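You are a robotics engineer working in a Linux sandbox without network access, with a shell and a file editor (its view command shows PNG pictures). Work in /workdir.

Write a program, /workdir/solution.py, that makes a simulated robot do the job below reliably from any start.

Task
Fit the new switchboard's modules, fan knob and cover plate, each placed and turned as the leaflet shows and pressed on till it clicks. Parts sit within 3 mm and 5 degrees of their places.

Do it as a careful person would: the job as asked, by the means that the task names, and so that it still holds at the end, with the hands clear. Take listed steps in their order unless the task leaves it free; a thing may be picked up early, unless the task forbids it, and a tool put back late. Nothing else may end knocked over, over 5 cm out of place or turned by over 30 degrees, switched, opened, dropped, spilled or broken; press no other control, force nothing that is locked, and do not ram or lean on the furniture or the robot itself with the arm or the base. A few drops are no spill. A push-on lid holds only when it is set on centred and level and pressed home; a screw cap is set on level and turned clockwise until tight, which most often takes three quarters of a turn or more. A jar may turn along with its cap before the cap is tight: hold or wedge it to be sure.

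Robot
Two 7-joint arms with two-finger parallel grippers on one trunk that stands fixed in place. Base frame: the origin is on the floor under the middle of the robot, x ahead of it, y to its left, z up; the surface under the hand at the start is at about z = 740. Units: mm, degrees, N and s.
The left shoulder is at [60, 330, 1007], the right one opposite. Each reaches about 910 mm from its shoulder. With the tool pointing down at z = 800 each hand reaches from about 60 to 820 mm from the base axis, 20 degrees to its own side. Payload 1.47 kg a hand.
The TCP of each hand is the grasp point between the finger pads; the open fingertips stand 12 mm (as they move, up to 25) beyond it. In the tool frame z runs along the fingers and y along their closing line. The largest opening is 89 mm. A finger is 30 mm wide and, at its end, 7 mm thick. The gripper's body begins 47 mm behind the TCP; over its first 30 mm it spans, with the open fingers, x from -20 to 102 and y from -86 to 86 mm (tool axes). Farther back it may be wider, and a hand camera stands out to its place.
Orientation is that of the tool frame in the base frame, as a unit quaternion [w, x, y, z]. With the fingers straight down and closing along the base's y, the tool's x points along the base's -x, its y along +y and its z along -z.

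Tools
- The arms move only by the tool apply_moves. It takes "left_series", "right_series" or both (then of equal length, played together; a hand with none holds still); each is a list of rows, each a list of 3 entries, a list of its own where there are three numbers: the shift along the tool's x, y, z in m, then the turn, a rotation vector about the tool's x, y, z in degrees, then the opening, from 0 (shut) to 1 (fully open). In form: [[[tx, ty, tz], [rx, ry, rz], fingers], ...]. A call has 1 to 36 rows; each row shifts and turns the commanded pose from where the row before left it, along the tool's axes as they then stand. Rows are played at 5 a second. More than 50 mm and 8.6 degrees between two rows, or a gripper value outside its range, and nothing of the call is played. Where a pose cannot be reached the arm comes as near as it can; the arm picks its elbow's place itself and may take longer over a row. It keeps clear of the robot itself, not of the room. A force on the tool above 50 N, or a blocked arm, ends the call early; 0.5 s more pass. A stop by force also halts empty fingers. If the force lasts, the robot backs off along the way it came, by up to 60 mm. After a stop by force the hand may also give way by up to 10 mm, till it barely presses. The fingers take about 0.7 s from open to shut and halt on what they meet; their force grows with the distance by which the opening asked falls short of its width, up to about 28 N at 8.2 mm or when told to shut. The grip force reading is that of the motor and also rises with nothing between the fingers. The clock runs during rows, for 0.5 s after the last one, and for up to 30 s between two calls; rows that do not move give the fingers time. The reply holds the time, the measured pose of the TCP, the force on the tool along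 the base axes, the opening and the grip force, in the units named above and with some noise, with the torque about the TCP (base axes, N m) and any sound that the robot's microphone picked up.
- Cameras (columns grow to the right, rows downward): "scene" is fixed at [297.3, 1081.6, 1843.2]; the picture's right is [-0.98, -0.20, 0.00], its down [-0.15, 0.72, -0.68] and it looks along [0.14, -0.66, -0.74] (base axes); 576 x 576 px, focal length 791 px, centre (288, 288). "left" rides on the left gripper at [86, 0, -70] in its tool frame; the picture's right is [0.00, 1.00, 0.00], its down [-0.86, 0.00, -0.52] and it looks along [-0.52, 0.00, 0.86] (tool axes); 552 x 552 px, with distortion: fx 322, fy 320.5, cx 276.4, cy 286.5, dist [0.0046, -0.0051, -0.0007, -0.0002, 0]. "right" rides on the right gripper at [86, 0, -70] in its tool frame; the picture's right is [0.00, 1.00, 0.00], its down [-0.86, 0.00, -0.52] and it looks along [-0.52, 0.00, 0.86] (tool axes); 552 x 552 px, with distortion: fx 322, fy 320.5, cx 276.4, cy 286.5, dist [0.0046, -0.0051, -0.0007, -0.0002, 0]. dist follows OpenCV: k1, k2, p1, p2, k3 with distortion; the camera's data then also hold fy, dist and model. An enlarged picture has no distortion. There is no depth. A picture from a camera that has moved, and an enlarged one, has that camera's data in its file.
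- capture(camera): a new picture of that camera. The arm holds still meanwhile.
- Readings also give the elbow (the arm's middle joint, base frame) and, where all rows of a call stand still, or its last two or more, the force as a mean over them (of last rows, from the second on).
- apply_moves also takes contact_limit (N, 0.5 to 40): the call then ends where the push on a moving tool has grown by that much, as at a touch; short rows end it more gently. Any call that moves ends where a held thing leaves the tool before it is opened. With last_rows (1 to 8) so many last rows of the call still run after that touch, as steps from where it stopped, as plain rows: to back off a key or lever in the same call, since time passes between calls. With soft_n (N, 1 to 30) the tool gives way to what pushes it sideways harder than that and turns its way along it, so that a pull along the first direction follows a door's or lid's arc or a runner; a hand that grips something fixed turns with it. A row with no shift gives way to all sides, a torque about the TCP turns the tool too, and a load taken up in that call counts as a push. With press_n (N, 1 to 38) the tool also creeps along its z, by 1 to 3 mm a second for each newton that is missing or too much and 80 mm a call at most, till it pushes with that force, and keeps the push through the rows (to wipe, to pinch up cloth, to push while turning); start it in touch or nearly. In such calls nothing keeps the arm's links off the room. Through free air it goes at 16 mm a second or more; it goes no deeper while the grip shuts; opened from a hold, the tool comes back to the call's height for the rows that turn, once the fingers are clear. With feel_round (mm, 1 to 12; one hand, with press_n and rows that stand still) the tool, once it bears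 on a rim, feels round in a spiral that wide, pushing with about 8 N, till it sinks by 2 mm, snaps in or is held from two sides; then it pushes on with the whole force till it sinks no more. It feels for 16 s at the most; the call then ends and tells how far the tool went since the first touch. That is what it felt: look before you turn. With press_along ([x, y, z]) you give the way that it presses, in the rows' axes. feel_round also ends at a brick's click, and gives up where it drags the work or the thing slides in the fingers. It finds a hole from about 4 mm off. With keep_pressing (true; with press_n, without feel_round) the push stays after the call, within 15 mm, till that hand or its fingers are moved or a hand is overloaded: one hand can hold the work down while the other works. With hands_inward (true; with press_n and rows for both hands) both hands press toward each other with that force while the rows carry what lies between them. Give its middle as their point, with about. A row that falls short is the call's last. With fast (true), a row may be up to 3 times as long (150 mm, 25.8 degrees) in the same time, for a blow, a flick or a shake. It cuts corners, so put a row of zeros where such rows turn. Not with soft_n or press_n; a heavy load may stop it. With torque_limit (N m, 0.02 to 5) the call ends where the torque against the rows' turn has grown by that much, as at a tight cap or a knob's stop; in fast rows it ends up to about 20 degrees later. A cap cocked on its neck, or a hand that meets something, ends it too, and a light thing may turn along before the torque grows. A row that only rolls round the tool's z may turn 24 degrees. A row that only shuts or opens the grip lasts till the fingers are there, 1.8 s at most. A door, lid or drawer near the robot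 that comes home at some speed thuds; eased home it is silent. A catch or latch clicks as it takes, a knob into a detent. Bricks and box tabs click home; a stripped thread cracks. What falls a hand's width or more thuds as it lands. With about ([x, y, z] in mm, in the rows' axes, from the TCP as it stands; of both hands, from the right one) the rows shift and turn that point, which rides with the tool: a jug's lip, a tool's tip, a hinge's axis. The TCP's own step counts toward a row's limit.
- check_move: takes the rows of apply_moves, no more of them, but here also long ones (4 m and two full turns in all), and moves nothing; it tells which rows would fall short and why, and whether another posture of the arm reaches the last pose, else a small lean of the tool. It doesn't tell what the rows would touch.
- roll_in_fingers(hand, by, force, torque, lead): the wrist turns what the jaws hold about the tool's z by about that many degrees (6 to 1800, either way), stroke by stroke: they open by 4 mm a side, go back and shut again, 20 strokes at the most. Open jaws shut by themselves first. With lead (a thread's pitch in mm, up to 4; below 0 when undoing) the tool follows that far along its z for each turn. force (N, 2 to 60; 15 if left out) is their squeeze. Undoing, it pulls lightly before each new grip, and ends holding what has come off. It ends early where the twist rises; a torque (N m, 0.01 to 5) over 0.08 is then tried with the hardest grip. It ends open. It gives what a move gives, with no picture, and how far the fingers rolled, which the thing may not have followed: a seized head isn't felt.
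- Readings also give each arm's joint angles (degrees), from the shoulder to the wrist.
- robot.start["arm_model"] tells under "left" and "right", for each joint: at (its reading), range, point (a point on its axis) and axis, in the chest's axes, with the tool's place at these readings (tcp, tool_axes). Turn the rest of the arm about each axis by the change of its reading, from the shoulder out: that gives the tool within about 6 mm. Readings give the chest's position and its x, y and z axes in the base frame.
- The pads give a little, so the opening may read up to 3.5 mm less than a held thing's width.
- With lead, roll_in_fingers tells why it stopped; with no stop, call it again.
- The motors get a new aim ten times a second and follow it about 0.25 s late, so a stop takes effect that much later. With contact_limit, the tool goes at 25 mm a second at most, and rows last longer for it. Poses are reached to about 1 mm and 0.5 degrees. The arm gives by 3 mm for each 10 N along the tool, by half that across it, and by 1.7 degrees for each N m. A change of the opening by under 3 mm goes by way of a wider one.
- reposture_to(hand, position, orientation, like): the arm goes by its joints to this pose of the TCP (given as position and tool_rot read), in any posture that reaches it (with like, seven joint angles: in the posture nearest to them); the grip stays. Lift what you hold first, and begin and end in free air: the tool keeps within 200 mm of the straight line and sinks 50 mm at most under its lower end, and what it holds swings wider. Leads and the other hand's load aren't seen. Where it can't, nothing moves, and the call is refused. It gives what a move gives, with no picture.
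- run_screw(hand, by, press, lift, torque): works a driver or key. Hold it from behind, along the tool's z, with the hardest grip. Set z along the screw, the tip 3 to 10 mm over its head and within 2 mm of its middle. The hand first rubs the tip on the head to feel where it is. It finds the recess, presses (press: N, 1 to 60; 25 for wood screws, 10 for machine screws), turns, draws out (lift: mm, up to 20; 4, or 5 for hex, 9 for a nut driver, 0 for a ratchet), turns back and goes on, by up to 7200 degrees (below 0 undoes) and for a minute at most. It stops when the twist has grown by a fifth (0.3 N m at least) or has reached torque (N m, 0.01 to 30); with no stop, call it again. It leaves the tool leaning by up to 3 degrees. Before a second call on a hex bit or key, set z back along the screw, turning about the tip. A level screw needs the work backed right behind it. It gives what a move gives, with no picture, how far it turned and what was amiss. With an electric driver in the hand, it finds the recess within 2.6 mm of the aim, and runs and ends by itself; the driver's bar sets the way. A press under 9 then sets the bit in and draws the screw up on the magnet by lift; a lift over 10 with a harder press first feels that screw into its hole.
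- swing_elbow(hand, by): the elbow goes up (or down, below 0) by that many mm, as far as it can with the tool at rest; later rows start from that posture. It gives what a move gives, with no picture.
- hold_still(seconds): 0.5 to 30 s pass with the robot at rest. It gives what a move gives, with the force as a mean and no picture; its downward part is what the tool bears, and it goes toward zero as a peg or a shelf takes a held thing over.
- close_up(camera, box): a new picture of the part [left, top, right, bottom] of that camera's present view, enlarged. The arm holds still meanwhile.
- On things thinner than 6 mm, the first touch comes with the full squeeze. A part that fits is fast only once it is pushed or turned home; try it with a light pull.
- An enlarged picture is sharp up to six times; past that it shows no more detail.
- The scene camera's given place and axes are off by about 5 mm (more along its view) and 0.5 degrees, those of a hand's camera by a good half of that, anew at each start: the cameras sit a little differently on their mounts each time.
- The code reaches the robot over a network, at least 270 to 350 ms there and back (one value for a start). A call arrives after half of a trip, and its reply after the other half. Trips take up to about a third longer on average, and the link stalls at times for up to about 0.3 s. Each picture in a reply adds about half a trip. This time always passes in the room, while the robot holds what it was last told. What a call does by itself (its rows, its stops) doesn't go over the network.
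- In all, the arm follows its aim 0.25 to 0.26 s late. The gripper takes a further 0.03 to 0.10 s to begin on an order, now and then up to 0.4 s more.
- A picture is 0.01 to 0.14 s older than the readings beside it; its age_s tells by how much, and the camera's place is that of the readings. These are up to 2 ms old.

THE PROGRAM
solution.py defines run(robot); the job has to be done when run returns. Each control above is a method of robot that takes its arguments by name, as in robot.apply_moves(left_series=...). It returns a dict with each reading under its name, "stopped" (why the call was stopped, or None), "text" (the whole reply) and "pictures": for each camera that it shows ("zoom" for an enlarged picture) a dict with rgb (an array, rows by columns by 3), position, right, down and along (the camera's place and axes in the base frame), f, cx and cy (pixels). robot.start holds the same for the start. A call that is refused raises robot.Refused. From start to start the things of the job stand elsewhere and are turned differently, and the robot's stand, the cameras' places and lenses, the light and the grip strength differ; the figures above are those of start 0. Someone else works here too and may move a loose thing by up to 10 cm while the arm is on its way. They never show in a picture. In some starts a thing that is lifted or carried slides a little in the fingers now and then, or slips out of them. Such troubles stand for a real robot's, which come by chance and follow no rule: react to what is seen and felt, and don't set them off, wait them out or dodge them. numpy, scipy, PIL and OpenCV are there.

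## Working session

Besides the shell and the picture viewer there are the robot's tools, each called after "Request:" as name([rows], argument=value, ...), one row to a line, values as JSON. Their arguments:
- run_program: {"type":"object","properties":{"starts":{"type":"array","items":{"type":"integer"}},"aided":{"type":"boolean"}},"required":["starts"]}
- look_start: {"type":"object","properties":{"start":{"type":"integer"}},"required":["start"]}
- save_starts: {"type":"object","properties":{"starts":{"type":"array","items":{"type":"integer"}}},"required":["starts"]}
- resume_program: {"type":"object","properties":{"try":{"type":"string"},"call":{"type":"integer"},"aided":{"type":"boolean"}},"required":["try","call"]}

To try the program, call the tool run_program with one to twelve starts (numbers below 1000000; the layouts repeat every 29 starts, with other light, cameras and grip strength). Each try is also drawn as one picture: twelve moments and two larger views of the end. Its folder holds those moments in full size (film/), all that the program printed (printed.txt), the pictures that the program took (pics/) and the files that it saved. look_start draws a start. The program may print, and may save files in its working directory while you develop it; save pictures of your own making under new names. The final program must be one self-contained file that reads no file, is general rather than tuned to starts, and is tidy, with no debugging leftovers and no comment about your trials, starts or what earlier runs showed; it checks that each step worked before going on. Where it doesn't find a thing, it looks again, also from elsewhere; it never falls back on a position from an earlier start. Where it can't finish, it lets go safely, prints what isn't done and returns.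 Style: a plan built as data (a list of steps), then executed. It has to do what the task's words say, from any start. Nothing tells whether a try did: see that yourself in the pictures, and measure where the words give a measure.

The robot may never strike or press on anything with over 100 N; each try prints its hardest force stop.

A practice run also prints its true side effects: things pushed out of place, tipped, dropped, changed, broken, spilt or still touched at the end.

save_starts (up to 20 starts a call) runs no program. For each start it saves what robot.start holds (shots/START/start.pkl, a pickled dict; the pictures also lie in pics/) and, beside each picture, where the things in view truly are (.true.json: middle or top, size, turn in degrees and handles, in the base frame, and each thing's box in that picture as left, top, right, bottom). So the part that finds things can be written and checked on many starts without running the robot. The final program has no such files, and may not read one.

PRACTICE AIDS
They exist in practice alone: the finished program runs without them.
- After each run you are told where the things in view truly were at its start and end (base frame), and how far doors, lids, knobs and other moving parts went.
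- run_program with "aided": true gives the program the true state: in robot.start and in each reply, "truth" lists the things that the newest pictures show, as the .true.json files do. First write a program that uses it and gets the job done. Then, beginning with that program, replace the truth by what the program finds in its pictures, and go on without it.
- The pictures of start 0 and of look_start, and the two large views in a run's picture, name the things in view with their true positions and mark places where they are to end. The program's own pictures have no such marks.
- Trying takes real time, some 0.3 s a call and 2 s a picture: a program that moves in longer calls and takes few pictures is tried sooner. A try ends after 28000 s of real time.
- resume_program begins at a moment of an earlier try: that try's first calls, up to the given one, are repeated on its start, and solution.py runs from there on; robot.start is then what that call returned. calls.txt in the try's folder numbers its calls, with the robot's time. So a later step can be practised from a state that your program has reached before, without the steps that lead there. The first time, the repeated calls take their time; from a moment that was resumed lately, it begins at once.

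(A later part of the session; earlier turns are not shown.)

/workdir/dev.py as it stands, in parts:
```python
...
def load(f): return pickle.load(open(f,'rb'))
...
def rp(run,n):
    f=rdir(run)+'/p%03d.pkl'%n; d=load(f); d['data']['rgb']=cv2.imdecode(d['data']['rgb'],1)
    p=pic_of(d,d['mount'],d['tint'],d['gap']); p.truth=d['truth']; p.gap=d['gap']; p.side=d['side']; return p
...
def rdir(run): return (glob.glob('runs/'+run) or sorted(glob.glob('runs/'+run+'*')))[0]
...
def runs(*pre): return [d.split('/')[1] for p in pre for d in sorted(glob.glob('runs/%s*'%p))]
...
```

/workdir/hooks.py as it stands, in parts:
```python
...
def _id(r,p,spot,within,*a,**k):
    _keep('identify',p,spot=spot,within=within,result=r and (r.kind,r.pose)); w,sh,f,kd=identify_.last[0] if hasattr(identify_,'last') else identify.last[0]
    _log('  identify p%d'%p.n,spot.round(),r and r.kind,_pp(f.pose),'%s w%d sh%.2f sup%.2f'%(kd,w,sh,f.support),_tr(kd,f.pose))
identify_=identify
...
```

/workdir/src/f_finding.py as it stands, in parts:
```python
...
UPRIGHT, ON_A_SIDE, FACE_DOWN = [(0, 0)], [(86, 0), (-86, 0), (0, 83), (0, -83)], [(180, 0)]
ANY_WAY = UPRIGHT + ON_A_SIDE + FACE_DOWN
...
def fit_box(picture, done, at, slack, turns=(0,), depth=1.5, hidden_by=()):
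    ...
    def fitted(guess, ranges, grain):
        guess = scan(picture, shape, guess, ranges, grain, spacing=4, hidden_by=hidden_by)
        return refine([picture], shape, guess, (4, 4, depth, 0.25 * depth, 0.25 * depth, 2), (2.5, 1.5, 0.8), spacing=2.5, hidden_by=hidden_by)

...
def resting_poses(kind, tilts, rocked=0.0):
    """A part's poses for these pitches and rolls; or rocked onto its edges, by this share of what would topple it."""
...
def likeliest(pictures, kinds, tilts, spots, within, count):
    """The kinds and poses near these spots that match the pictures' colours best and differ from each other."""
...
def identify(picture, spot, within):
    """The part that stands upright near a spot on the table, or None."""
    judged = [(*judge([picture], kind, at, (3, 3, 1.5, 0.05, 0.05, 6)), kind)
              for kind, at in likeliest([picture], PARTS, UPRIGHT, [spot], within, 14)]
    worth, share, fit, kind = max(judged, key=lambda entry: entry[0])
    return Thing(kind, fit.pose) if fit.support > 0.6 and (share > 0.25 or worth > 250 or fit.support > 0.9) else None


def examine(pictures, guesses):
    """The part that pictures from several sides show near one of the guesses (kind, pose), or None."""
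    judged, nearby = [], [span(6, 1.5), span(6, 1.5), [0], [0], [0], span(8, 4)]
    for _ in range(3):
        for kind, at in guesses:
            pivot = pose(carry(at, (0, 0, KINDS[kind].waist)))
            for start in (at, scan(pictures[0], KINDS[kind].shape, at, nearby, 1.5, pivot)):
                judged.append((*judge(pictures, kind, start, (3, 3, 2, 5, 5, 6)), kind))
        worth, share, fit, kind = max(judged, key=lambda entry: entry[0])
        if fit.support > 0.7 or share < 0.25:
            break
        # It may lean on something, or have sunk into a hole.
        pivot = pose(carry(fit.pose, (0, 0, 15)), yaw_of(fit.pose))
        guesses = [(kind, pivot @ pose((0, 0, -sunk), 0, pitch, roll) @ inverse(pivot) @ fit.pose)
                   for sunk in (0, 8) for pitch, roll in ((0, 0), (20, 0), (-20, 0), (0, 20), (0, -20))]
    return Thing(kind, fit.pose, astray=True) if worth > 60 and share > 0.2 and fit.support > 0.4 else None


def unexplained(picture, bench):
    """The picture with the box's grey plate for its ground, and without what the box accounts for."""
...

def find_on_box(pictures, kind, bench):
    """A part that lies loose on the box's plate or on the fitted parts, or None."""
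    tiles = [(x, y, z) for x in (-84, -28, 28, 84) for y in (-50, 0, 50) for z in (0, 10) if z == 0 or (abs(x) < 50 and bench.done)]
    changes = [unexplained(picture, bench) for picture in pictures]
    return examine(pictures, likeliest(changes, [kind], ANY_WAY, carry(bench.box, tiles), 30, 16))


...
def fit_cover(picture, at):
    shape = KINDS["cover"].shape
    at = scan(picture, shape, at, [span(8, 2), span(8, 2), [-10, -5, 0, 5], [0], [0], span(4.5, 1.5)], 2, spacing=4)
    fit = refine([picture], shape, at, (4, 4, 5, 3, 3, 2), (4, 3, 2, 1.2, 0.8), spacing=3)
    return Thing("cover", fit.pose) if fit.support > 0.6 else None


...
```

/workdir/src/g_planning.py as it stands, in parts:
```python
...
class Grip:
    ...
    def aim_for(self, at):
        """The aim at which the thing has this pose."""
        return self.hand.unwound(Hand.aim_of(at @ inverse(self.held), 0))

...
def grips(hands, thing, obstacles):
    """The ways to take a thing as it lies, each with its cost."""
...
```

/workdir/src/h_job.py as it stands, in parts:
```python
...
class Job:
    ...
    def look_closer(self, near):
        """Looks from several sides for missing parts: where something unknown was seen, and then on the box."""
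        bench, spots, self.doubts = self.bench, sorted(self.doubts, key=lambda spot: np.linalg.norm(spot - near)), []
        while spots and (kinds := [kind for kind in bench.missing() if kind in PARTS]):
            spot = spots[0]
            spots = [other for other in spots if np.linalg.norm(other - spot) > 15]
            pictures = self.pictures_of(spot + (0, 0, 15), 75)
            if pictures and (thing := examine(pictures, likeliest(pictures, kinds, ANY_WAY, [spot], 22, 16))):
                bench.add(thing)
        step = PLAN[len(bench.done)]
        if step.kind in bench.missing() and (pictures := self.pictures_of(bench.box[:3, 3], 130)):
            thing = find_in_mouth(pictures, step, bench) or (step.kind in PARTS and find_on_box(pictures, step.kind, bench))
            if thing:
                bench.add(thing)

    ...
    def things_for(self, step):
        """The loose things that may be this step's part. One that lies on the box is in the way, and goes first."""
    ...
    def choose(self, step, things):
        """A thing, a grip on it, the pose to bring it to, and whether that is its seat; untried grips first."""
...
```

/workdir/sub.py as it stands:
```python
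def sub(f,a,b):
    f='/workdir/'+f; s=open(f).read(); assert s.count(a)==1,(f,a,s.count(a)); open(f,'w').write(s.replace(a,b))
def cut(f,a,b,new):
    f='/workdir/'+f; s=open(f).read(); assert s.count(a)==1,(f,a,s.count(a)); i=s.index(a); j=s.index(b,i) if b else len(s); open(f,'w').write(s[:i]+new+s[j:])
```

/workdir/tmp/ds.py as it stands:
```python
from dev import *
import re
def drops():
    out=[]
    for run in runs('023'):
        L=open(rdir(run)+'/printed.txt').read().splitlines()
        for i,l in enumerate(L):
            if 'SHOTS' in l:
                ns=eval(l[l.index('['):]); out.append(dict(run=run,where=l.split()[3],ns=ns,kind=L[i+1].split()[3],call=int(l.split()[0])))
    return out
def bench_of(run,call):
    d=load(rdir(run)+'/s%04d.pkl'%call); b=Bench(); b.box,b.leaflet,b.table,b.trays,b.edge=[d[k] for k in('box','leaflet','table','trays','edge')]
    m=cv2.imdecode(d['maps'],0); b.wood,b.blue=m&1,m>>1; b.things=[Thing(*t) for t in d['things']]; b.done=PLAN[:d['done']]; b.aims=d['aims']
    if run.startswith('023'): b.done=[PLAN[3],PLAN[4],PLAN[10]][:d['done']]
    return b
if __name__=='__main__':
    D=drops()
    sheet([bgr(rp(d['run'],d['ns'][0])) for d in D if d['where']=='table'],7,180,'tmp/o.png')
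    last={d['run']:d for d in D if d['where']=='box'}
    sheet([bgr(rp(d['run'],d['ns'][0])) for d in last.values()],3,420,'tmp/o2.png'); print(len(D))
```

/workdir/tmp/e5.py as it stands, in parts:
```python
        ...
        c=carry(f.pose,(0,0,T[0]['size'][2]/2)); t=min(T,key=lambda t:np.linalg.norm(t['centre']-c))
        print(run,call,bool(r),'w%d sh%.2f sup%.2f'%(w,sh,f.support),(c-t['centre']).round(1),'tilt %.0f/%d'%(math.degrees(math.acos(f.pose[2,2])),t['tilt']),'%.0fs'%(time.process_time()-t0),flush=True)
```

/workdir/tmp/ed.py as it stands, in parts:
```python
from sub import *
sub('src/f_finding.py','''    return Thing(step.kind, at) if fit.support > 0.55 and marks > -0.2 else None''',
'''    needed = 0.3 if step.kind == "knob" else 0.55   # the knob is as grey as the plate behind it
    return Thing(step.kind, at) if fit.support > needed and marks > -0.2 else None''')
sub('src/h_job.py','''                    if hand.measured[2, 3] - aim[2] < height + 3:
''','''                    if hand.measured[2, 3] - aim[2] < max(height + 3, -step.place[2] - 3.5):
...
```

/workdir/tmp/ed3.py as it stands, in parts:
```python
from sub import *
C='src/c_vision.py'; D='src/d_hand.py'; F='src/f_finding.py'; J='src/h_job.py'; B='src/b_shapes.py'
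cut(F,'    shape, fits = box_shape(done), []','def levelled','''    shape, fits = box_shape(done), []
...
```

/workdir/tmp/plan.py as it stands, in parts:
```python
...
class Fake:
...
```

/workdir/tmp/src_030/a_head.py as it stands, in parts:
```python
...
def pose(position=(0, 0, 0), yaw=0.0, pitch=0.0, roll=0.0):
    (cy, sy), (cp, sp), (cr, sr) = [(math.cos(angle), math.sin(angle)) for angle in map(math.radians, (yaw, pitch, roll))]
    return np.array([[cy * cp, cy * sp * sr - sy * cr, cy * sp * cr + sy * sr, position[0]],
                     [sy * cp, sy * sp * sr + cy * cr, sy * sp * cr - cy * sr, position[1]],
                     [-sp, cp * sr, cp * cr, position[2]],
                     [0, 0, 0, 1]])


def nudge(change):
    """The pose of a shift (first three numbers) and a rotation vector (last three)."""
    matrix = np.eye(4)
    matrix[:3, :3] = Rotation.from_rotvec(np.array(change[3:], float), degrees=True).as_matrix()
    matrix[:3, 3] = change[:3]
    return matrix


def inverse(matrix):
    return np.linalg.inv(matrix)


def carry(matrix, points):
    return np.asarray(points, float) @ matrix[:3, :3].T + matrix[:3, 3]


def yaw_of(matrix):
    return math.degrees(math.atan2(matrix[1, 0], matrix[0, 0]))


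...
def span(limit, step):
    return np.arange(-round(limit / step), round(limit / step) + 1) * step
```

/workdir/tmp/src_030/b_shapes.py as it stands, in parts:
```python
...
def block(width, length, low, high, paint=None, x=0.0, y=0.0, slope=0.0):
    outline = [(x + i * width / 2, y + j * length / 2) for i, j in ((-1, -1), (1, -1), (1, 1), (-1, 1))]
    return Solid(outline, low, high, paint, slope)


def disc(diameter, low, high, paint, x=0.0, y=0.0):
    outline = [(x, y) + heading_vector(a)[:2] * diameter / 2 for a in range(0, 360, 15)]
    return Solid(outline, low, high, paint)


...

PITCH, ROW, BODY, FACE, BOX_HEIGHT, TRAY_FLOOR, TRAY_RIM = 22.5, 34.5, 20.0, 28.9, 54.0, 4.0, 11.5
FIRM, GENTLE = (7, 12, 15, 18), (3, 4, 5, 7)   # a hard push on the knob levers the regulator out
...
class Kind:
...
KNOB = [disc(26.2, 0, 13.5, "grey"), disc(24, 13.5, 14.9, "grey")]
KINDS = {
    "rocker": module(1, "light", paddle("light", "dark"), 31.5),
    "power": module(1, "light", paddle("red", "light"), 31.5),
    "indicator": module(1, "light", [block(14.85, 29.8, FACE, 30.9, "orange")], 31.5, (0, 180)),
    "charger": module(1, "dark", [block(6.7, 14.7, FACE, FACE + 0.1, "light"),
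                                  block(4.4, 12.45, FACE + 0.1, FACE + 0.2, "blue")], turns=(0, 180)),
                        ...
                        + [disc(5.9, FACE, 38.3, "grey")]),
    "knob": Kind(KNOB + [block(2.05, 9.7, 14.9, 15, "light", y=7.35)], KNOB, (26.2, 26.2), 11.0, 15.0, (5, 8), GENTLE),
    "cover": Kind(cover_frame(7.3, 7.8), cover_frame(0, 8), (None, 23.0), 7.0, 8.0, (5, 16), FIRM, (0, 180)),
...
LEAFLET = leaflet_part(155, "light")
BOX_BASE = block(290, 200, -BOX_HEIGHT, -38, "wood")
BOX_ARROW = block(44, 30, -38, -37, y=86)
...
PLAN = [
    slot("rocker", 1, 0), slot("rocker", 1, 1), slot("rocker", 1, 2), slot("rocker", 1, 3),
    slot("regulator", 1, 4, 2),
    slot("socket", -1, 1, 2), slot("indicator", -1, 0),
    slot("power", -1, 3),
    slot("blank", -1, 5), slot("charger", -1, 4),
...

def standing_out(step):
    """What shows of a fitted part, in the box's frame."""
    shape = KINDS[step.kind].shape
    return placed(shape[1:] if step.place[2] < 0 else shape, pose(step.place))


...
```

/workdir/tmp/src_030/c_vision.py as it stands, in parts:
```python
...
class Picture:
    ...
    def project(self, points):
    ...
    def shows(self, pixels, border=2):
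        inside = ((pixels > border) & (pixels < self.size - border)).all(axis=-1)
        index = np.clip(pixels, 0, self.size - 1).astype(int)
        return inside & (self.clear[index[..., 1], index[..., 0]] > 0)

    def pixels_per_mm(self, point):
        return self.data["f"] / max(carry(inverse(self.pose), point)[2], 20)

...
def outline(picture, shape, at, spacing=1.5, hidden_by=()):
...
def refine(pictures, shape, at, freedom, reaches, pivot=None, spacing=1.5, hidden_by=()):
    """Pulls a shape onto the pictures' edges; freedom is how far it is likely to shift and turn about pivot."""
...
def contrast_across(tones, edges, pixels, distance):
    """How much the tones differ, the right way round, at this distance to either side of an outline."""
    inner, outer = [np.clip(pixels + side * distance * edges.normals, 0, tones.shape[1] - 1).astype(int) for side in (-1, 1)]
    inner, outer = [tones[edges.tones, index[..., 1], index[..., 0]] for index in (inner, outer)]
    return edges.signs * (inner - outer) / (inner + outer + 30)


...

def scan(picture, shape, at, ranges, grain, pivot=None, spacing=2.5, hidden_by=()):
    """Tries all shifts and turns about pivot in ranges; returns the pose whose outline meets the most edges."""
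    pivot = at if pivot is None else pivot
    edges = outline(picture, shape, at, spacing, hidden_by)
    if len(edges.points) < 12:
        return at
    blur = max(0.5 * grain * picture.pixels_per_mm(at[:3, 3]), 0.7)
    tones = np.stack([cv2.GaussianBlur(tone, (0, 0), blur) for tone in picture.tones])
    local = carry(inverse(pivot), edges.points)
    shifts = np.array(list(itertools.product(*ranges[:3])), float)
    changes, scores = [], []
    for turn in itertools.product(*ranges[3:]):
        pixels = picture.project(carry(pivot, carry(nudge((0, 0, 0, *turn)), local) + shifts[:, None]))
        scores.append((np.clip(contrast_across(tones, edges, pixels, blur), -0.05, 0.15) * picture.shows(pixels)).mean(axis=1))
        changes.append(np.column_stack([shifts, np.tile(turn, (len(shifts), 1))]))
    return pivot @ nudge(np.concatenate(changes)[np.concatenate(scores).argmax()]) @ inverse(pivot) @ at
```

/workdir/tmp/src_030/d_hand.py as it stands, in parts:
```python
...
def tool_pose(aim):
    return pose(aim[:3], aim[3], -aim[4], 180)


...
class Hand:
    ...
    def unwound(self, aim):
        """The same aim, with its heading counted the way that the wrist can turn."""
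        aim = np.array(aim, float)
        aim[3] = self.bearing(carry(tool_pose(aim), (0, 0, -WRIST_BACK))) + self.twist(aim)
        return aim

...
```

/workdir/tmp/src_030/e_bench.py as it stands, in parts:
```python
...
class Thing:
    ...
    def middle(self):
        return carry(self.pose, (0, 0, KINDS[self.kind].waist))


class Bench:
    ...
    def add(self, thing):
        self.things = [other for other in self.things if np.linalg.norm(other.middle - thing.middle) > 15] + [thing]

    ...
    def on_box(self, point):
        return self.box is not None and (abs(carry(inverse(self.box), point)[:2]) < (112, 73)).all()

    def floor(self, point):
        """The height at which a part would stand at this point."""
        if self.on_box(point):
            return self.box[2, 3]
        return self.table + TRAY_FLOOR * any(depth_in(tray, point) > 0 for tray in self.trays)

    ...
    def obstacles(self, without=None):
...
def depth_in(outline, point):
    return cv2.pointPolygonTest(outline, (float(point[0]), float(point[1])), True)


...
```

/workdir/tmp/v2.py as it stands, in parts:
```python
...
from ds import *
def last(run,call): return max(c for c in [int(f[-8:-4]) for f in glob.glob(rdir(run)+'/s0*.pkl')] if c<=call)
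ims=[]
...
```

View /workdir/tmp/o.png

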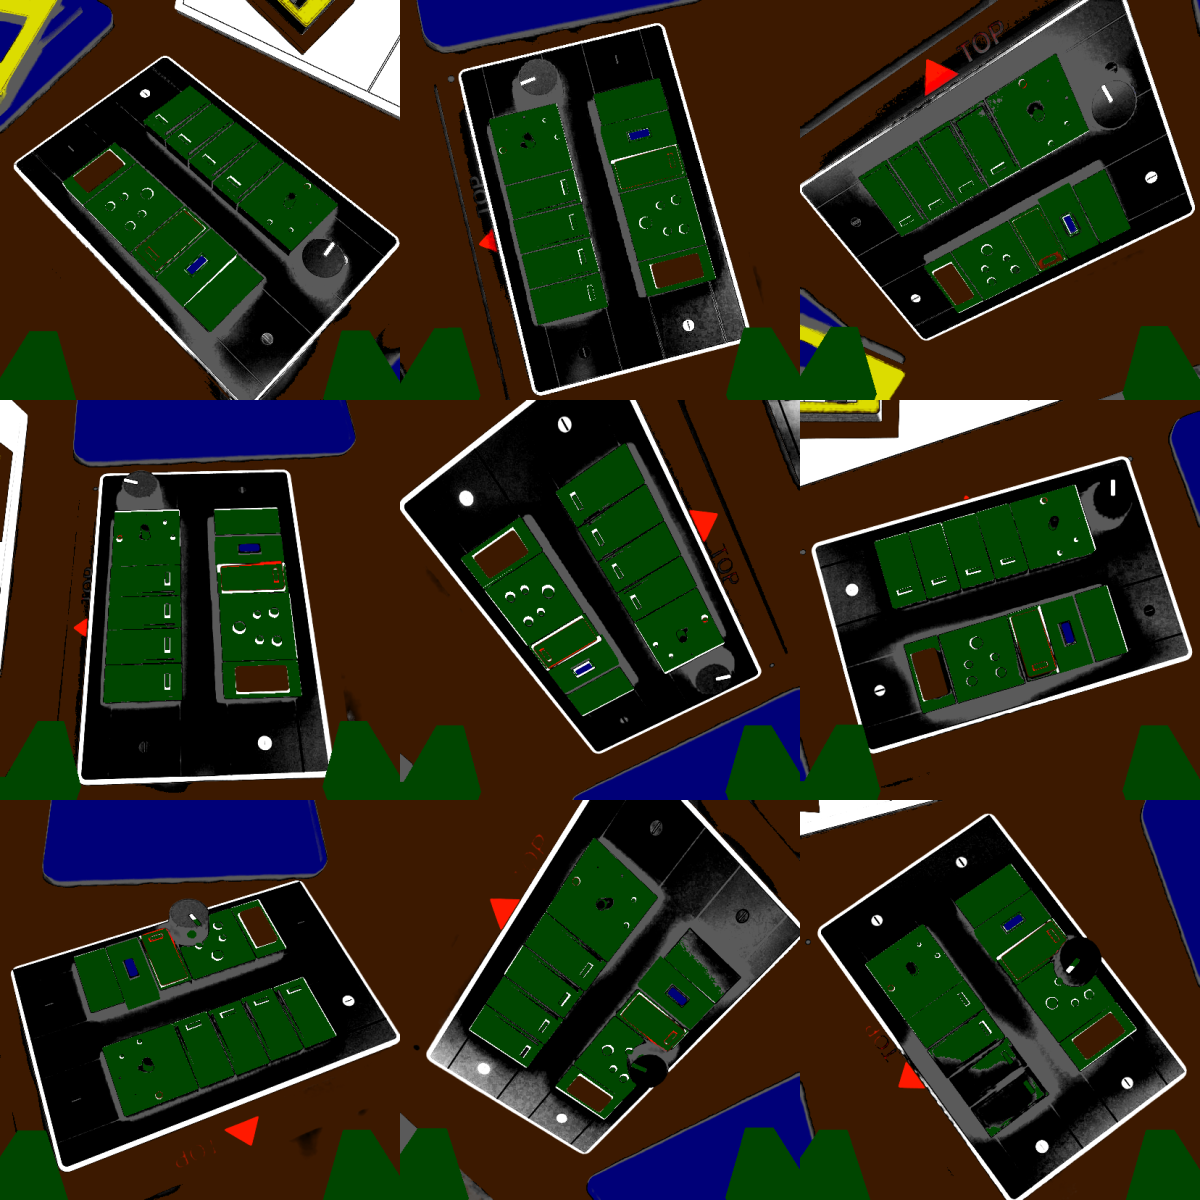

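```bash
cd /workdir && cp -r src tmp/src_031b && cat sub.py && cat > tmp/ed1.py <<'E'
from sub import *
f='src/c_vision.py'
s=open(f).read()
a=s.index('def scan(picture')
s=s[:a]+'''def scan(pictures, shape, at, ranges, grain, pivot=None, spacing=2.5, hidden_by=()):
    """Tries all shifts and turns about pivot in ranges; returns the pose whose outline meets the most edges."""
    pivot = at if pivot is None else pivot
    shifts, turns = [np.array(list(itertools.product(*part)), float) for part in (ranges[:3], ranges[3:])]
    scores = np.zeros((len(turns), len(shifts)))
    for picture in pictures:
        edges = outline(picture, shape, at, spacing, hidden_by)
        if len(edges.points) < 12:
            continue
        blur = max(0.5 * grain * picture.pixels_per_mm(at[:3, 3]), 0.7)
        tones = np.stack([cv2.GaussianBlur(tone, (0, 0), blur) for tone in picture.tones])
        local = carry(inverse(pivot), edges.points)
        for turn, row in zip(turns, scores):
            pixels = picture.project(carry(pivot, carry(nudge((0, 0, 0, *turn)), local) + shifts[:, None]))
            row += (np.clip(contrast_across(tones, edges, pixels, blur), -0.05, 0.15) * picture.shows(pixels)).mean(axis=1)
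    turn, shift = np.unravel_index(scores.argmax(), scores.shape)
    return pivot @ nudge(np.r_[shifts[shift], turns[turn]]) @ inverse(pivot) @ at if scores.any() else at

'''
open(f,'w').write(s)
f='src/f_finding.py'
sub(f,'scan(picture, shape, guess,','scan([picture], shape, guess,')
sub(f,'scan(pictures[0], KINDS','scan(pictures, KINDS')
sub(f,'at = scan(picture, shape, at,','at = scan([picture], shape, at,')
sub(f,'''def find_on_box(pictures, kind, bench):''','''def knob_guesses(pictures, spots, within):
    """Where the knob may lie near these spots, going by edges alone."""
    rests = [*resting_poses("knob", UPRIGHT)] + [pose(yaw=yaw) @ rest for rest in resting_poses("knob", [(90, 0)]) for yaw in range(0, 180, 30)]
    ranges, fits = [span(within, 2), span(within, 2)] + [[0]] * 4, []
    for spot, rest in itertools.product(spots, rests):
        at = scan(pictures, KNOB, pose(spot) @ rest, ranges, 2, pose(spot))
        fits.append(refine(pictures, KNOB, at, (3, 3, 2, 2, 2, 6), (2, 1.2), pose(at[:3, 3])))
    over = pose((0, 0, KINDS["knob"].top), roll=180)
    return [("knob", fit.pose @ way) for fit in sorted(fits, key=lambda fit: -fit.support)[:5] for way in (np.eye(4), over)]


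def find_on_box(pictures, kind, bench):''')
sub(f,'''    changes = [unexplained(picture, bench) for picture in pictures]
''','''    if kind == "knob":   # it is as grey as the plate
        return examine(pictures, knob_guesses(pictures, carry(bench.box, tiles), 34))
    changes = [unexplained(picture, bench) for picture in pictures]
''')
E
./py tmp/ed1.py; cat > tmp/v3.py <<'E'
import sys; sys.path.insert(0,'tmp')
from ds import *
def last(run,call): return max(c for c in [int(f[-8:-4]) for f in glob.glob(rdir(run)+'/s0*.pkl')] if c<=call)
cases=[]
for run in runs('030','031'):
    step=None
    for l in open(rdir(run)+'/printed.txt'):
        if ' STEP ' in l: step=l.split()[-1]
        if step=='knob' and 'in mouth [' in l:
            ns=eval(l[l.index('['):l.index(']')+1])
            if len(ns)==3: cases.append((run,int(l.split()[0]),ns))
seen=Counter(); sel=[]
for c in cases:
    seen[c[0]]+=1
    if seen[c[0]]<=2: sel.append(c)
for run,call,ns in sel[int(sys.argv[1])::2]:
    b=bench_of(run,last(run,call)); b.done=PLAN[:10]; P=[rp(run,n) for n in ns]; t0=time.process_time()
    T=[t for t in P[-1].truth if 'knob' in t['name']]
    r=find_on_box(P,'knob',b); w,sh,f,kd=examine.last[0]
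    print(run,ns,T and (carry(inverse(b.box),T[0]['centre']).round(),T[0]['tilt']),'->',bool(r),'w%d sh%.2f sup%.2f'%(w,sh,f.support),carry(inverse(b.box),carry(f.pose,(0,0,7.5))).round(1),'tilt %.0f'%math.degrees(math.acos(f.pose[2,2])),'%.0fs'%(time.process_time()-t0),flush=True)
E
export OMP_NUM_THREADS=1; (./py tmp/v3.py 0 & ./py tmp/v3.py 1; wait)
```

```text
def sub(f,a,b):
    f='/workdir/'+f; s=open(f).read(); assert s.count(a)==1,(f,a,s.count(a)); open(f,'w').write(s.replace(a,b))
def cut(f,a,b,new):
    f='/workdir/'+f; s=open(f).read(); assert s.count(a)==1,(f,a,s.count(a)); i=s.index(a); j=s.index(b,i) if b else len(s); open(f,'w').write(s[:i]+new+s[j:])
031_start341 [79, 80, 81] (array([ 96., -46.,   8.]), 0) -> True w187 sh0.84 sup0.64 [ 95.2 -45.6  10.3] tilt 1 17s
031_start340 [91, 92, 93] (array([44., 35., 19.]), 0) -> True w189 sh0.73 sup0.70 [44.9 34.5 19.4] tilt 4 18s
031_start343 [72, 73, 74] (array([83., 19.,  7.]), 0) -> False w6 sh0.71 sup0.31 [ 9.1 30.3  6.6] tilt 160 15s
031_start343 [95, 96, 97] (array([83., 19.,  7.]), 0) -> False w7 sh0.70 sup0.33 [10.5 30.8  7. ] tilt 179 16s
031_start346 [65, 66, 67] (array([45., 34., 19.]), 0) -> True w212 sh0.73 sup0.80 [45.1 34.1 18.1] tilt 1 11s
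031_start346 [71, 72, 73] (array([45., 34., 19.]), 0) -> True w241 sh0.73 sup0.88 [44.9 34.2 18.8] tilt 1 11s
031_start352 [104, 105, 106] (array([45., 35., 18.]), 0) -> True w214 sh0.73 sup0.81 [44.8 34.5 18.5] tilt 3 11s
031_start355 [77, 78, 79] (array([45., 35., 19.]), 0) -> True w201 sh0.74 sup0.76 [44.4 33.7 19.8] tilt 0 11s
031_start355 [83, 84, 85] (array([45., 35., 19.]), 0) -> True w189 sh0.71 sup0.76 [44.9 34.5 19.1] tilt 3 12s
031_start357 [68, 69, 70] (array([134., -26., -29.]), 180) -> False w18 sh0.35 sup0.37 [ 29.4 -43.7   7.6] tilt 88 15s
031_start357 [97, 98, 99] (array([134., -26., -29.]), 180) -> False w7 sh0.28 sup0.30 [ 28.7 -43.5   9.4] tilt 77 17s
031_start359 [116, 117, 118] (array([85., 39.,  7.]), 0) -> True w165 sh0.79 sup0.58 [85.7 37.9  8.3] tilt 2 17s
031_start359 [127, 128, 129] (array([85., 39.,  7.]), 0) -> True w160 sh0.79 sup0.57 [85.4 38.   8.7] tilt 1 17s
031_start362 [91, 92, 93] (array([-20.,  88., -31.]), 0) -> False w14 sh0.66 sup0.44 [ 31.7 -14.2  11.6] tilt 92 16s
031_start364 [85, 86, 87] (array([-13., -49.,  17.]), 0) -> True w217 sh0.76 sup0.77 [-12.7 -49.3  18. ] tilt 2 11s
031_start362 [113, 114, 115] (array([-20.,  88., -31.]), 0) -> False w31 sh0.65 sup0.48 [ 32.7 -15.9   5.1] tilt 92 16s
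031_start364 [96, 97, 98] (array([-13., -49.,  17.]), 0) -> True w210 sh0.76 sup0.76 [-12.6 -49.4  18.1] tilt 2 11s
```

```bash
cd /workdir && cat > tmp/v4.py <<'E'
import sys; sys.path.insert(0,'tmp')
from ds import *
def last(run,call): return max(c for c in [int(f[-8:-4]) for f in glob.glob(rdir(run)+'/s0*.pkl')] if c<=call)
for run,call,ns in (('031_start343',416,(72,73,74)),('031_start343',416,(95,96,97))):
    b=bench_of(run,last(run,call)); P=[rp(run,n) for n in ns]
    T=[t for t in P[-1].truth if 'knob' in t['name']][0]
    for tile in ((84,0,0),(84,50,0),(28,0,0),(84,20,0)):
      for g in (2,1.2):
        spot=carry(b.box,tile); at=scan(P,KNOB,pose(spot),[span(34,g),span(34,g)]+[[0]]*4,g,pose(spot))
        f=refine(P,KNOB,at,(3,3,2,2,2,6),(2,1.2),pose(at[:3,3])); print(tile,g,at[:3,3]-T['centre'],f.pose[:3,3]-T['centre'],f.support)
    f=refine(P,KNOB,pose(np.array(T['centre'])-(0,0,7.5)),(3,3,2,2,2,6),(2,1.2)); print('truth',f.support)
    for g in knob_guesses(P,carry(b.box,[(x, y, z) for x in (-84, -28, 28, 84) for y in (-50, 0, 50) for z in (0, 10) if z == 0 or (abs(x) < 50 and b.done)]),34)[::2]:
        print('  ',carry(inverse(b.box),g[1][:3,3]),g[1][2,2],refine(P,KNOB,g[1],(3,3,2,2,2,6),(1.2,)).support)
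E
./py tmp/v4.py
```

```text
(84, 0, 0) 2 [ 4.76  4.67 -6.57] [ 4.82  3.94 -6.7 ] 0.18333333333333332
(84, 0, 0) 1.2 [ 2.36  3.47 -6.57] [ 1.88  3.21 -6.42] 0.23333333333333334
(84, 50, 0) 2 [ 4.73  4.44 -6.57] [ 4.86  3.92 -6.7 ] 0.17916666666666667
(84, 50, 0) 1.2 [ 4.33  2.84 -6.57] [ 3.75  3.36 -6.6 ] 0.17083333333333334
(28, 0, 0) 2 [-43.22  48.63  -6.57] [-42.24  48.68  -6.83] 0.23893805309734514
(28, 0, 0) 1.2 [-41.62  48.63  -6.57] [-41.78  48.06  -6.57] 0.22123893805309736
(84, 20, 0) 2 [ 4.75  3.38 -6.57] [ 4.77  3.55 -6.55] 0.1825726141078838
(84, 20, 0) 1.2 [ 3.15  4.18 -6.57] [ 3.13  3.8  -6.66] 0.225
truth 0.425
   [-11.45  18.22  13.  ] 0.0025407396651508252 0.3574468085106383
   [-76.97 -49.03  13.9 ] 0.0017717241030424248 0.32051282051282054
   [12.74 55.42 22.72] -0.0029267795515716755 0.3
   [10.82 30.83 -0.14] 0.9999997607213627 0.2943722943722944
   [ 4.56 55.6  22.36] 0.005482170835270164 0.38016528925619836
(84, 0, 0) 2 [ 4.76  4.67 -6.57] [ 4.99  4.17 -6.69] 0.17916666666666667
(84, 0, 0) 1.2 [ 4.76  3.47 -6.57] [ 5.08  3.64 -6.49] 0.1875
(84, 50, 0) 2 [ 4.73  4.44 -6.57] [ 5.    4.15 -6.7 ] 0.1875
(84, 50, 0) 1.2 [ 4.33  4.04 -6.57] [ 4.81  4.06 -6.67] 0.175
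(28, 0, 0) 2 [-43.22  48.63  -6.57] [-42.33  49.34  -6.89] 0.2636363636363636
(28, 0, 0) 1.2 [-41.62  48.63  -6.57] [-41.79  48.72  -6.67] 0.2072072072072072
(84, 20, 0) 2 [ 2.75  3.38 -6.57] [ 2.28  3.56 -6.6 ] 0.23430962343096234
(84, 20, 0) 1.2 [ 1.95  2.98 -6.57] [ 1.78  3.37 -6.44] 0.2719665271966527
truth 0.49583333333333335
   [-11.59  18.42  13.1 ] 7.578343080566866e-05 0.3305084745762712
   [ 8.49 55.69 22.4 ] 0.002218963286079161 0.3347107438016529
   [10.57 30.79 -0.09] 0.9999998244700378 0.2943722943722944
   [79.45 20.69 12.92] -0.001143138430150338 0.2857142857142857
   [82.9  23.28 13.07] 0.0009000884528996873 0.2719665271966527
```

```bash
cd /workdir && cat > tmp/v4.py <<'E'
import sys; sys.path.insert(0,'tmp')
from ds import *
def last(run,call): return max(c for c in [int(f[-8:-4]) for f in glob.glob(rdir(run)+'/s0*.pkl')] if c<=call)
K=KINDS['knob'].shape
for run,call,ns in (('031_start343',416,(72,73,74)),('031_start343',416,(95,96,97)),('031_start359',599,(116,117,118))):
    b=bench_of(run,last(run,call)); P=[rp(run,n) for n in ns]
    T=[t for t in P[-1].truth if 'knob' in t['name']][0]
    for tile in ((84,0,0),(84,50,0)):
        spot=carry(b.box,tile); at=scan(P,KNOB,pose(spot),[span(34,2),span(34,2)]+[[0]]*4,2,pose(spot))
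        f=refine(P,KNOB,at,(4,4,1,1,1,6),(6,4,3,2,1.2),pose(at[:3,3])); print(tile,at[:3,3]-T['centre'],f.pose[:3,3]-T['centre'],f.support)
        t0=time.process_time()
        fs=[]
        for yaw in range(0,360,30):
            at=scan(P,K,pose(spot,yaw),[span(34,2),span(34,2),[0],[0],[0],[0]],2,pose(spot)); fs.append(refine(P,K,at,(3,3,1,1,1,10),(2,1.2),pose(at[:3,3])))
        f=max(fs,key=lambda f:f.support); print('    ptr',f.pose[:3,3]-T['centre'],f.support,time.process_time()-t0)
        t0=time.process_time()
        at=scan(P,K[1:],pose(spot),[span(34,2),span(34,2),[0],[0],[0],[0]],1,pose(spot));f=refine(P,KNOB,at,(3,3,1,1,1,10),(2,1.2),pose(at[:3,3]));print('    fine',f.pose[:3,3]-T['centre'],f.support)
        at=scan(P,KNOB,pose(spot),[span(34,1),span(34,1),[0],[0],[0],[0]],0.7,pose(spot));f=refine(P,KNOB,at,(3,3,1,1,1,10),(2,1.2),pose(at[:3,3]));print('    fine2',f.pose[:3,3]-T['centre'],f.support,time.process_time()-t0)
E
./py tmp/v4.py
```

```text
(84, 0, 0) [ 4.76  4.67 -6.57] [ 1.84  3.24 -6.54] 0.25833333333333336
    ptr [ 1.61  0.06 -6.9 ] 0.2982456140350877 0.9818921250000001
    fine [ 5.16  3.91 -6.58] 0.1625
    fine2 [ 4.81  3.71 -6.58] 0.17083333333333334 0.22106480000000017
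(84, 50, 0) [ 4.73  4.44 -6.57] [ 1.72  3.07 -6.52] 0.275
    ptr [ 1.4   0.04 -6.89] 0.30526315789473685 0.9765290969999998
    fine [ 4.28 14.45 -6.58] 0.19665271966527198
    fine2 [ 3.22  3.71 -6.57] 0.2375 0.20951558000000015
(84, 0, 0) [ 4.76  4.67 -6.57] [ 0.83  2.46 -6.56] 0.25523012552301255
    ptr [ 0.98  1.05 -6.64] 0.34265734265734266 0.9695486410000003
    fine [ 4.71  5.11 -6.57] 0.16317991631799164
    fine2 [ 5.05  3.71 -6.55] 0.18333333333333332 0.20883341800000021
(84, 50, 0) [ 4.73  4.44 -6.57] [-0.38  1.16 -6.43] 0.35564853556485354
    ptr [ 0.91  0.3  -6.74] 0.3591549295774648 1.0485408569999999
    fine [ 4.93  4.62 -6.59] 0.19166666666666668
    fine2 [ 2.13  3.56 -6.56] 0.2510460251046025 0.2148852149999998
(84, 0, 0) [-38.44  34.59  -7.45] [-38.48  36.18  -7.47] 0.20491803278688525
    ptr [-38.49  36.12  -7.49] 0.2041522491349481 1.1794707779999998
    fine [-4.49  8.79 -7.46] 0.13076923076923078
    fine2 [-38.48  36.76  -7.42] 0.21721311475409835 0.2206755859999987
(84, 50, 0) [-0.46 -0.99 -7.45] [-0.41 -0.89 -7.32] 0.4559386973180077
    ptr [-0.61 -0.86 -6.97] 0.5372168284789643 1.0471778260000004
    fine [15.62 17.   -7.46] 0.2277992277992278
    fine2 [-0.41 -0.9  -7.32] 0.46360153256704983 0.22204775500000018
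```

```bash
cd /workdir && cat > tmp/ed2.py <<'E'
from sub import *
f='src/f_finding.py'
cut(f,'def knob_guesses','def find_on_box','''def knob_guesses(pictures, spots, within):
    """How the knob may lie near these spots, going by edges alone."""
    shape, ranges = KINDS["knob"].shape, [span(within, 2), span(within, 2)] + [[0]] * 4
    for rest in resting_poses("knob", [(0, 0), (90, 0), (180, 0)]):
        found = [scan(pictures, shape, pose(spot, yaw) @ rest, ranges, 2, pose(spot))
                 for spot in spots for yaw in range(0, 360, 30 if rest[2, 2] > -0.5 else 360)]
        fits = [refine(pictures, shape, at, (3, 3, 1, 1, 1, 10), (2, 1.2), pose(at[:3, 3])) for at in found]
        yield from (("knob", fit.pose) for fit in sorted(fits, key=lambda fit: -fit.support)[:3])


''')
sub(f,'knob_guesses(pictures, carry(bench.box, tiles), 34))','list(knob_guesses(pictures, carry(bench.box, tiles), 34)))')
sub('src/b_shapes.py','''Kind(KNOB + [block(2.05, 9.7, 14.9, 15, "light", y=7.35)], KNOB, (26.2, 26.2), 11.0, 15.0, (5, 8), GENTLE),''','''Kind([disc(6.2, -0.1, 0, "dark")] + KNOB + [block(2.05, 9.7, 14.9, 15, "light", y=7.35)],
                 KNOB, (26.2, 26.2), 11.0, 15.0, (5, 8), GENTLE),''')
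E
./py tmp/ed2.py; export OMP_NUM_THREADS=1; (./py tmp/v3.py 0 & ./py tmp/v3.py 1; wait)
```

```text
031_start340 [91, 92, 93] (array([44., 35., 19.]), 0) -> True w187 sh0.73 sup0.69 [44.9 34.3 19.5] tilt 2 50s
031_start341 [79, 80, 81] (array([ 96., -46.,   8.]), 0) -> True w194 sh0.84 sup0.65 [ 95.4 -45.7  10.1] tilt 2 51s
031_start343 [72, 73, 74] (array([83., 19.,  7.]), 0) -> True w149 sh0.80 sup0.54 [83.2 18.7  6.3] tilt 3 50s
031_start343 [95, 96, 97] (array([83., 19.,  7.]), 0) -> True w149 sh0.79 sup0.55 [82.8 18.2  7.5] tilt 1 49s
031_start346 [65, 66, 67] (array([45., 34., 19.]), 0) -> True w211 sh0.74 sup0.79 [45.1 34.1 18.2] tilt 1 42s
031_start346 [71, 72, 73] (array([45., 34., 19.]), 0) -> True w241 sh0.74 sup0.88 [44.9 34.1 18.8] tilt 1 42s
031_start355 [77, 78, 79] (array([45., 35., 19.]), 0) -> True w199 sh0.74 sup0.75 [44.4 33.7 19.7] tilt 0 46s
031_start352 [104, 105, 106] (array([45., 35., 18.]), 0) -> True w214 sh0.73 sup0.81 [44.8 34.5 18.4] tilt 3 47s
031_start355 [83, 84, 85] (array([45., 35., 19.]), 0) -> True w196 sh0.71 sup0.78 [44.9 34.5 19. ] tilt 3 51s
031_start357 [68, 69, 70] (array([134., -26., -29.]), 180) -> False w59 sh0.68 sup0.36 [-33.6  27.4  13.7] tilt 92 61s
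031_start357 [97, 98, 99] (array([134., -26., -29.]), 180) -> False w58 sh0.68 sup0.34 [-33.7  27.   14.5] tilt 97 53s
031_start359 [116, 117, 118] (array([85., 39.,  7.]), 0) -> True w165 sh0.79 sup0.58 [85.7 38.   8.3] tilt 2 58s
031_start359 [127, 128, 129] (array([85., 39.,  7.]), 0) -> True w160 sh0.79 sup0.56 [85.5 38.   8.5] tilt 2 68s
031_start362 [91, 92, 93] (array([-20.,  88., -31.]), 0) -> False w16 sh0.69 sup0.30 [ 8.8 33.3  6. ] tilt 82 60s
031_start362 [113, 114, 115] (array([-20.,  88., -31.]), 0) -> False w27 sh0.76 sup0.38 [ 32.  -15.2  15.8] tilt 96 49s
031_start364 [85, 86, 87] (array([-13., -49.,  17.]), 0) -> True w217 sh0.76 sup0.77 [-12.7 -49.3  18. ] tilt 2 44s
031_start364 [96, 97, 98] (array([-13., -49.,  17.]), 0) -> True w208 sh0.76 sup0.75 [-12.6 -49.4  18.1] tilt 2 40s
```

```bash
cd /workdir && cat > tmp/ed3.py <<'E'
from sub import *
f='src/e_bench.py'
cut(f,'    def floor(self, point):','    def standing','''    def off_base(self, point):
        """How far a point lies outside the box's wooden base, seen from above."""
        return (abs(carry(inverse(self.box), point)) - BOX_BASE.corners.max(axis=0))[:2].max()

    def floor(self, point):
        """The height at which a part would stand at this point."""
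        if self.on_box(point):
            return self.box[2, 3]
        if self.off_base(point) < 5:
            return self.table + BASE_HEIGHT
        return self.table + TRAY_FLOOR * any(depth_in(tray, point) > 0 for tray in self.trays)

''')
f='src/b_shapes.py'
sub(f,'PITCH, ROW, BODY, FACE, BOX_HEIGHT, TRAY_FLOOR, TRAY_RIM = 22.5, 34.5, 20.0, 28.9, 54.0, 4.0, 11.5','PITCH, ROW, BODY, FACE = 22.5, 34.5, 20.0, 28.9\nBOX_HEIGHT, BASE_HEIGHT, TRAY_FLOOR, TRAY_RIM = 54.0, 16.0, 4.0, 11.5   # above the table')
sub(f,'block(290, 200, -BOX_HEIGHT, -38, "wood")','block(290, 200, -BOX_HEIGHT, BASE_HEIGHT - BOX_HEIGHT, "wood")')
f='src/h_job.py'
sub(f,'''            if pictures and (thing := examine(pictures, likeliest(pictures, kinds, ANY_WAY, [spot], 22, 16))):
''','''            floors = (bench.table, bench.table + BASE_HEIGHT) if abs(bench.off_base(spot)) < 20 else (spot[2],)
            guesses = (guess for z in floors for guess in likeliest(pictures, kinds, ANY_WAY, [np.r_[spot[:2], z]], 22, 16))
            if pictures and (thing := examine(pictures, list(guesses))):
''')
E
./py tmp/ed3.py; ./lg 031_start357 305 345 200 | head -30; ./lg 031_start362 385 420 200 | head -20; cat tmp/p3.py
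```

```text
308 656.8 DROP knob from [607. -125. 864.] ([586.0, -175.0, 765.0], 121.0, 180) 
308 656.8 move r stop to [648.1 -86.9 874.2 59.2 0. ] off [-40.7 -38.3 -10.5 -19.9 0.2] F [-0.6 0.4 0.1] gap 0.0 [[8.6, 28.4, 14.1, 97.0, -7.7, 55.5, -13.8]]
309 658.5 LOOK FOR knob [607.4 -125.2 874.7]
312 661.4 box p62 [614.7 -41.6 795.8] y-90.8 t0.1 sup0.94 | err [-0.4 -0.6 1.8] y0.2 tilt0
316 667.9 identify p64 [586. -177. 740.] None [586.4 -159.4 740.1] y0.2 t0.0 blank w-44 sh0.23 sup0.26 | err [6.4 -62.4 -33.9] y91.2 tilt0
325 687.5 examine [65, 66, 67] None [584.6 -165.8 755.3] y44.9 t179.8 knob w-3 sh0.59 sup0.28 | err [-1.4 9.2 -17.2] y-76.1 tilt180
334 714.7 in mouth [68, 69, 70] None None
334 714.7 examine [68, 69, 70] None [647.9 -54.8 819.4] y-134.1 t160.0 knob w16 sh0.70 sup0.34 | err [60. 122. 47.4] y104.9 tilt180
Trying again: the knob slipped from the fingers.
340 752.6 identify p72 [582. -189. 740.] None [578.6 -187.3 740.4] y-63.4 t0.0 knob w-11 sh0.74 sup0.42 | err [-7.4 -12.3 -17.1] y175.6 tilt180
387 833.5 DROP knob from [694. 60. 863.] ([718.0, 86.0, 765.0], -72.0, 0) 
387 833.5 move l stop to [664.5 21.8 877.2 -90. 12. ] off [29.9 38. -13.8 10.1 0.3] F [0. -0.4 -1. ] gap 0.0 [[14.9, 45.2, 7.8, 70.9, 6.0, 57.9, -62.7]]
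388 836.0 LOOK FOR knob [694.4 59.8 874.4]
391 839.8 box p66 [629.8 66.2 795.9] y-90.1 t0.1 sup0.97 | err [-0.3 1.2 1.9] y-0.1 tilt0
395 847.0 identify p68 [719. 102. 740.] knob [719.4 88.3 740.2] y-71.4 t0.0 knob w176 sh0.90 sup0.67 | err [1.4 2.3 -17.3] y0.6 tilt0
396 847.0 identify p69 [759. 294. 740.] None [761.2 306.5 739.9] y114.9 t0.0 knob w-127 sh-0.74 sup0.17 | err [43.2 220.5 -17.6] y-173.1 tilt0
Trying again: the knob slipped from the fingers.
398 856.9 LOOK FOR knob [719.4 88.3 751.2]
402 864.7 identify p71 [721. 103. 740.] knob [717.7 86.7 740.2] y-71.5 t0.0 knob w178 sh0.89 sup0.74 | err [-0.3 0.7 -17.3] y0.5 tilt0
Trying again: there is no way to carry the knob.
404 872.2 LOOK FOR knob [717.7 86.7 751.2]
408 880.4 identify p73 [721. 101. 740.] knob [717.5 86.9 740.2] y-71.9 t0.0 knob w159 sh0.90 sup0.64 | err [-0.5 0.9 -17.3] y0.1 tilt0
Trying again: there is no way to carry the knob.
410 887.6 LOOK FOR knob [717.5 86.9 751.2]
414 895.5 identify p75 [721. 101. 740.] knob [717.6 86.8 740.2] y-71.7 t0.0 knob w162 sh0.90 sup0.66 | err [-0.4 0.8 -17.3] y0.3 tilt0
Trying again: there is no way to carry the knob.
416 903.2 LOOK FOR knob [717.6 86.8 751.2]
420 911.2 identify p77 [721. 102. 740.] knob [717.4 86.9 740.2] y-71.5 t0.0 knob w157 sh0.90 sup0.63 | err [-0.6 0.9 -17.3] y0.5 tilt0
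Trying again: there is no way to carry the knob.
import sys; sys.path.insert(0,'tmp')
from ds import *
from plan import Fake
st=load('shots/0/start.pkl')
def last(run): return int(sorted(glob.glob(rdir(run)+'/s0*.pkl'))[-1][-8:-4])
for run in sys.argv[1:]:
    run,*c=run.split(':'); call=int(c[0]) if c else last(run)
    job=Job(Fake(st)); b=job.bench=bench_of(run,call); t0=time.process_time()
    for t in b.things: t.astray=t.pose[2,2]<0.99 or bool(b.on_box(t.middle))
    def park(h): h.aim=h.unwound((380,h.shoulder[1]*1.4,1020,0,15)); h.commanded=tool_pose(h.aim); h.parked=True
    job.park=park; job.stand_back=lambda **k:None; job.survey=job.look_closer=job.look_for=lambda *a:None
    for h in job.hands.values(): park(h)
    step=PLAN[len(b.done)]; o=''; job.tried=[]
    T=job.things_for(step)
    print(run,call,[(t.kind,t.middle.round(),t.pose[2,:3].round(2),len(list(grips(list(job.hands.values()),t,b.obstacles())))) for t in T])
    for _ in range(7):
        try: thing,grip,to,seat=job.choose(step,T)
        except Trouble: o+=' NOWAY'; break
        a=grip.aim_for(thing.pose)
        o+='\n   '+thing.kind[:3]+' %s w%d %s>%s t%.0f'%(grip.hand.side[0],grip.width,a.round(),grip.aim_for(to).round(),math.degrees(math.acos(min(1,to[2,2]))))
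        if seat: break
        thing.pose=to if to[2,2]<.9 or to[2,2]>.999 else pose((*to[:2,3],b.floor(to[:3,3])),yaw_of(to)); thing.astray=to[2,2]<.9
    print(o,'%.0fs'%(time.process_time()-t0),flush=True)
```

```bash
cd /workdir && cat > tmp/v5.py <<'E'
import sys; sys.path.insert(0,'tmp')
from ds import *
from plan import Fake
st=load('shots/0/start.pkl')
def last(run,call): return max(c for c in [int(f[-8:-4]) for f in glob.glob(rdir(run)+'/s0*.pkl')] if c<=call)
def plan(b,step):
    job=Job(Fake(st)); job.bench=b; t0=time.process_time()
    def park(h): h.aim=h.unwound((380,h.shoulder[1]*1.4,1020,0,15)); h.commanded=tool_pose(h.aim); h.parked=True
    job.park=park; job.stand_back=lambda **k:None; job.survey=job.look_closer=job.look_for=lambda *a:None
    for h in job.hands.values(): park(h)
    o=''; job.tried=[]
    T=job.things_for(step)
    print([(t.kind,t.middle.round(),t.pose[2,:3].round(2),t.astray,len(list(grips(list(job.hands.values()),t,b.obstacles())))) for t in T])
    for _ in range(7):
        try: thing,grip,to,seat=job.choose(step,T)
        except Trouble: o+=' NOWAY'; break
        a=grip.aim_for(thing.pose)
        o+='\n   '+thing.kind[:3]+' %s w%d %s>%s t%.0f'%(grip.hand.side[0],grip.width,a.round(),grip.aim_for(to).round(),math.degrees(math.acos(min(1,to[2,2]))))
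        if seat: break
        thing.pose=to if to[2,2]<.9 or to[2,2]>.999 else pose((*to[:2,3],b.floor(to[:3,3])),yaw_of(to)); thing.astray=to[2,2]<.9
    print(o,'%.0fs'%(time.process_time()-t0),flush=True)
if __name__=='__main__':
    b=bench_of('031_start357',last('031_start357',308)); b.things=[t for t in b.things if t.kind!='knob']
    P=[rp('031_start357',n) for n in (65,66,67)]; spot=np.array([586,-177,740.]); print(b.off_base(spot))
    t=examine(P,[g for z in (b.table,b.table+16) for g in likeliest(P,['knob'],ANY_WAY,[np.r_[spot[:2],z]],22,16)]); w,sh,f,kd=examine.last[0]; print(t and t.middle,w,sh,f.support,f.pose[2,2])
    b.add(t); plan(b,PLAN[10])
    b=bench_of('031_start362',last('031_start362',387)); b.things=[t for t in b.things if t.kind!='knob']
    spot=np.array([719,102,740.]); spot[2]=b.floor(spot); t=identify(rp('031_start362',68),spot,18); print(spot,t and t.pose[:3,3],identify.last[0][:2])
    b.add(t); plan(b,PLAN[10]); t=[t for t in b.things if t.kind=='knob'][0]; t.pose=pose((718,86,757),-72); t.astray=True; plan(b,PLAN[10])
E
./py tmp/v5.py
```

```text
-9.230139843301686
[ 584.65 -170.46  763.94] 145.75495888050887 0.8128905 0.5440251572327044 -0.9125060067731282
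[('knob', array([ 585., -170.,  764.]), array([ 0.3 , -0.28, -0.91]), True, 27)]

   kno r w26 [ 580. -189.  789.   74.   62.]>[ 465. -167.  773.  -75.  -31.] t105
   kno l w26 [ 464. -123.  776.  -90.   62.]>[ 449.  -68.  773. -150.  -25.] t18
   kno r w26 [462. -61. 768. 120.  -0.]>[648. -87. 831.  -1.  -0.] t0 9s
[719.   102.   756.06] [717.71  86.79 756.15] (np.float64(204.805751953125), np.float32(0.859189))
[('knob', array([718.,  87., 767.]), array([0., 0., 1.]), False, 0)]
 NOWAY 4s
[('knob', array([718.,  86., 768.]), array([-0.,  0.,  1.]), True, 0)]
 NOWAY 4s
```

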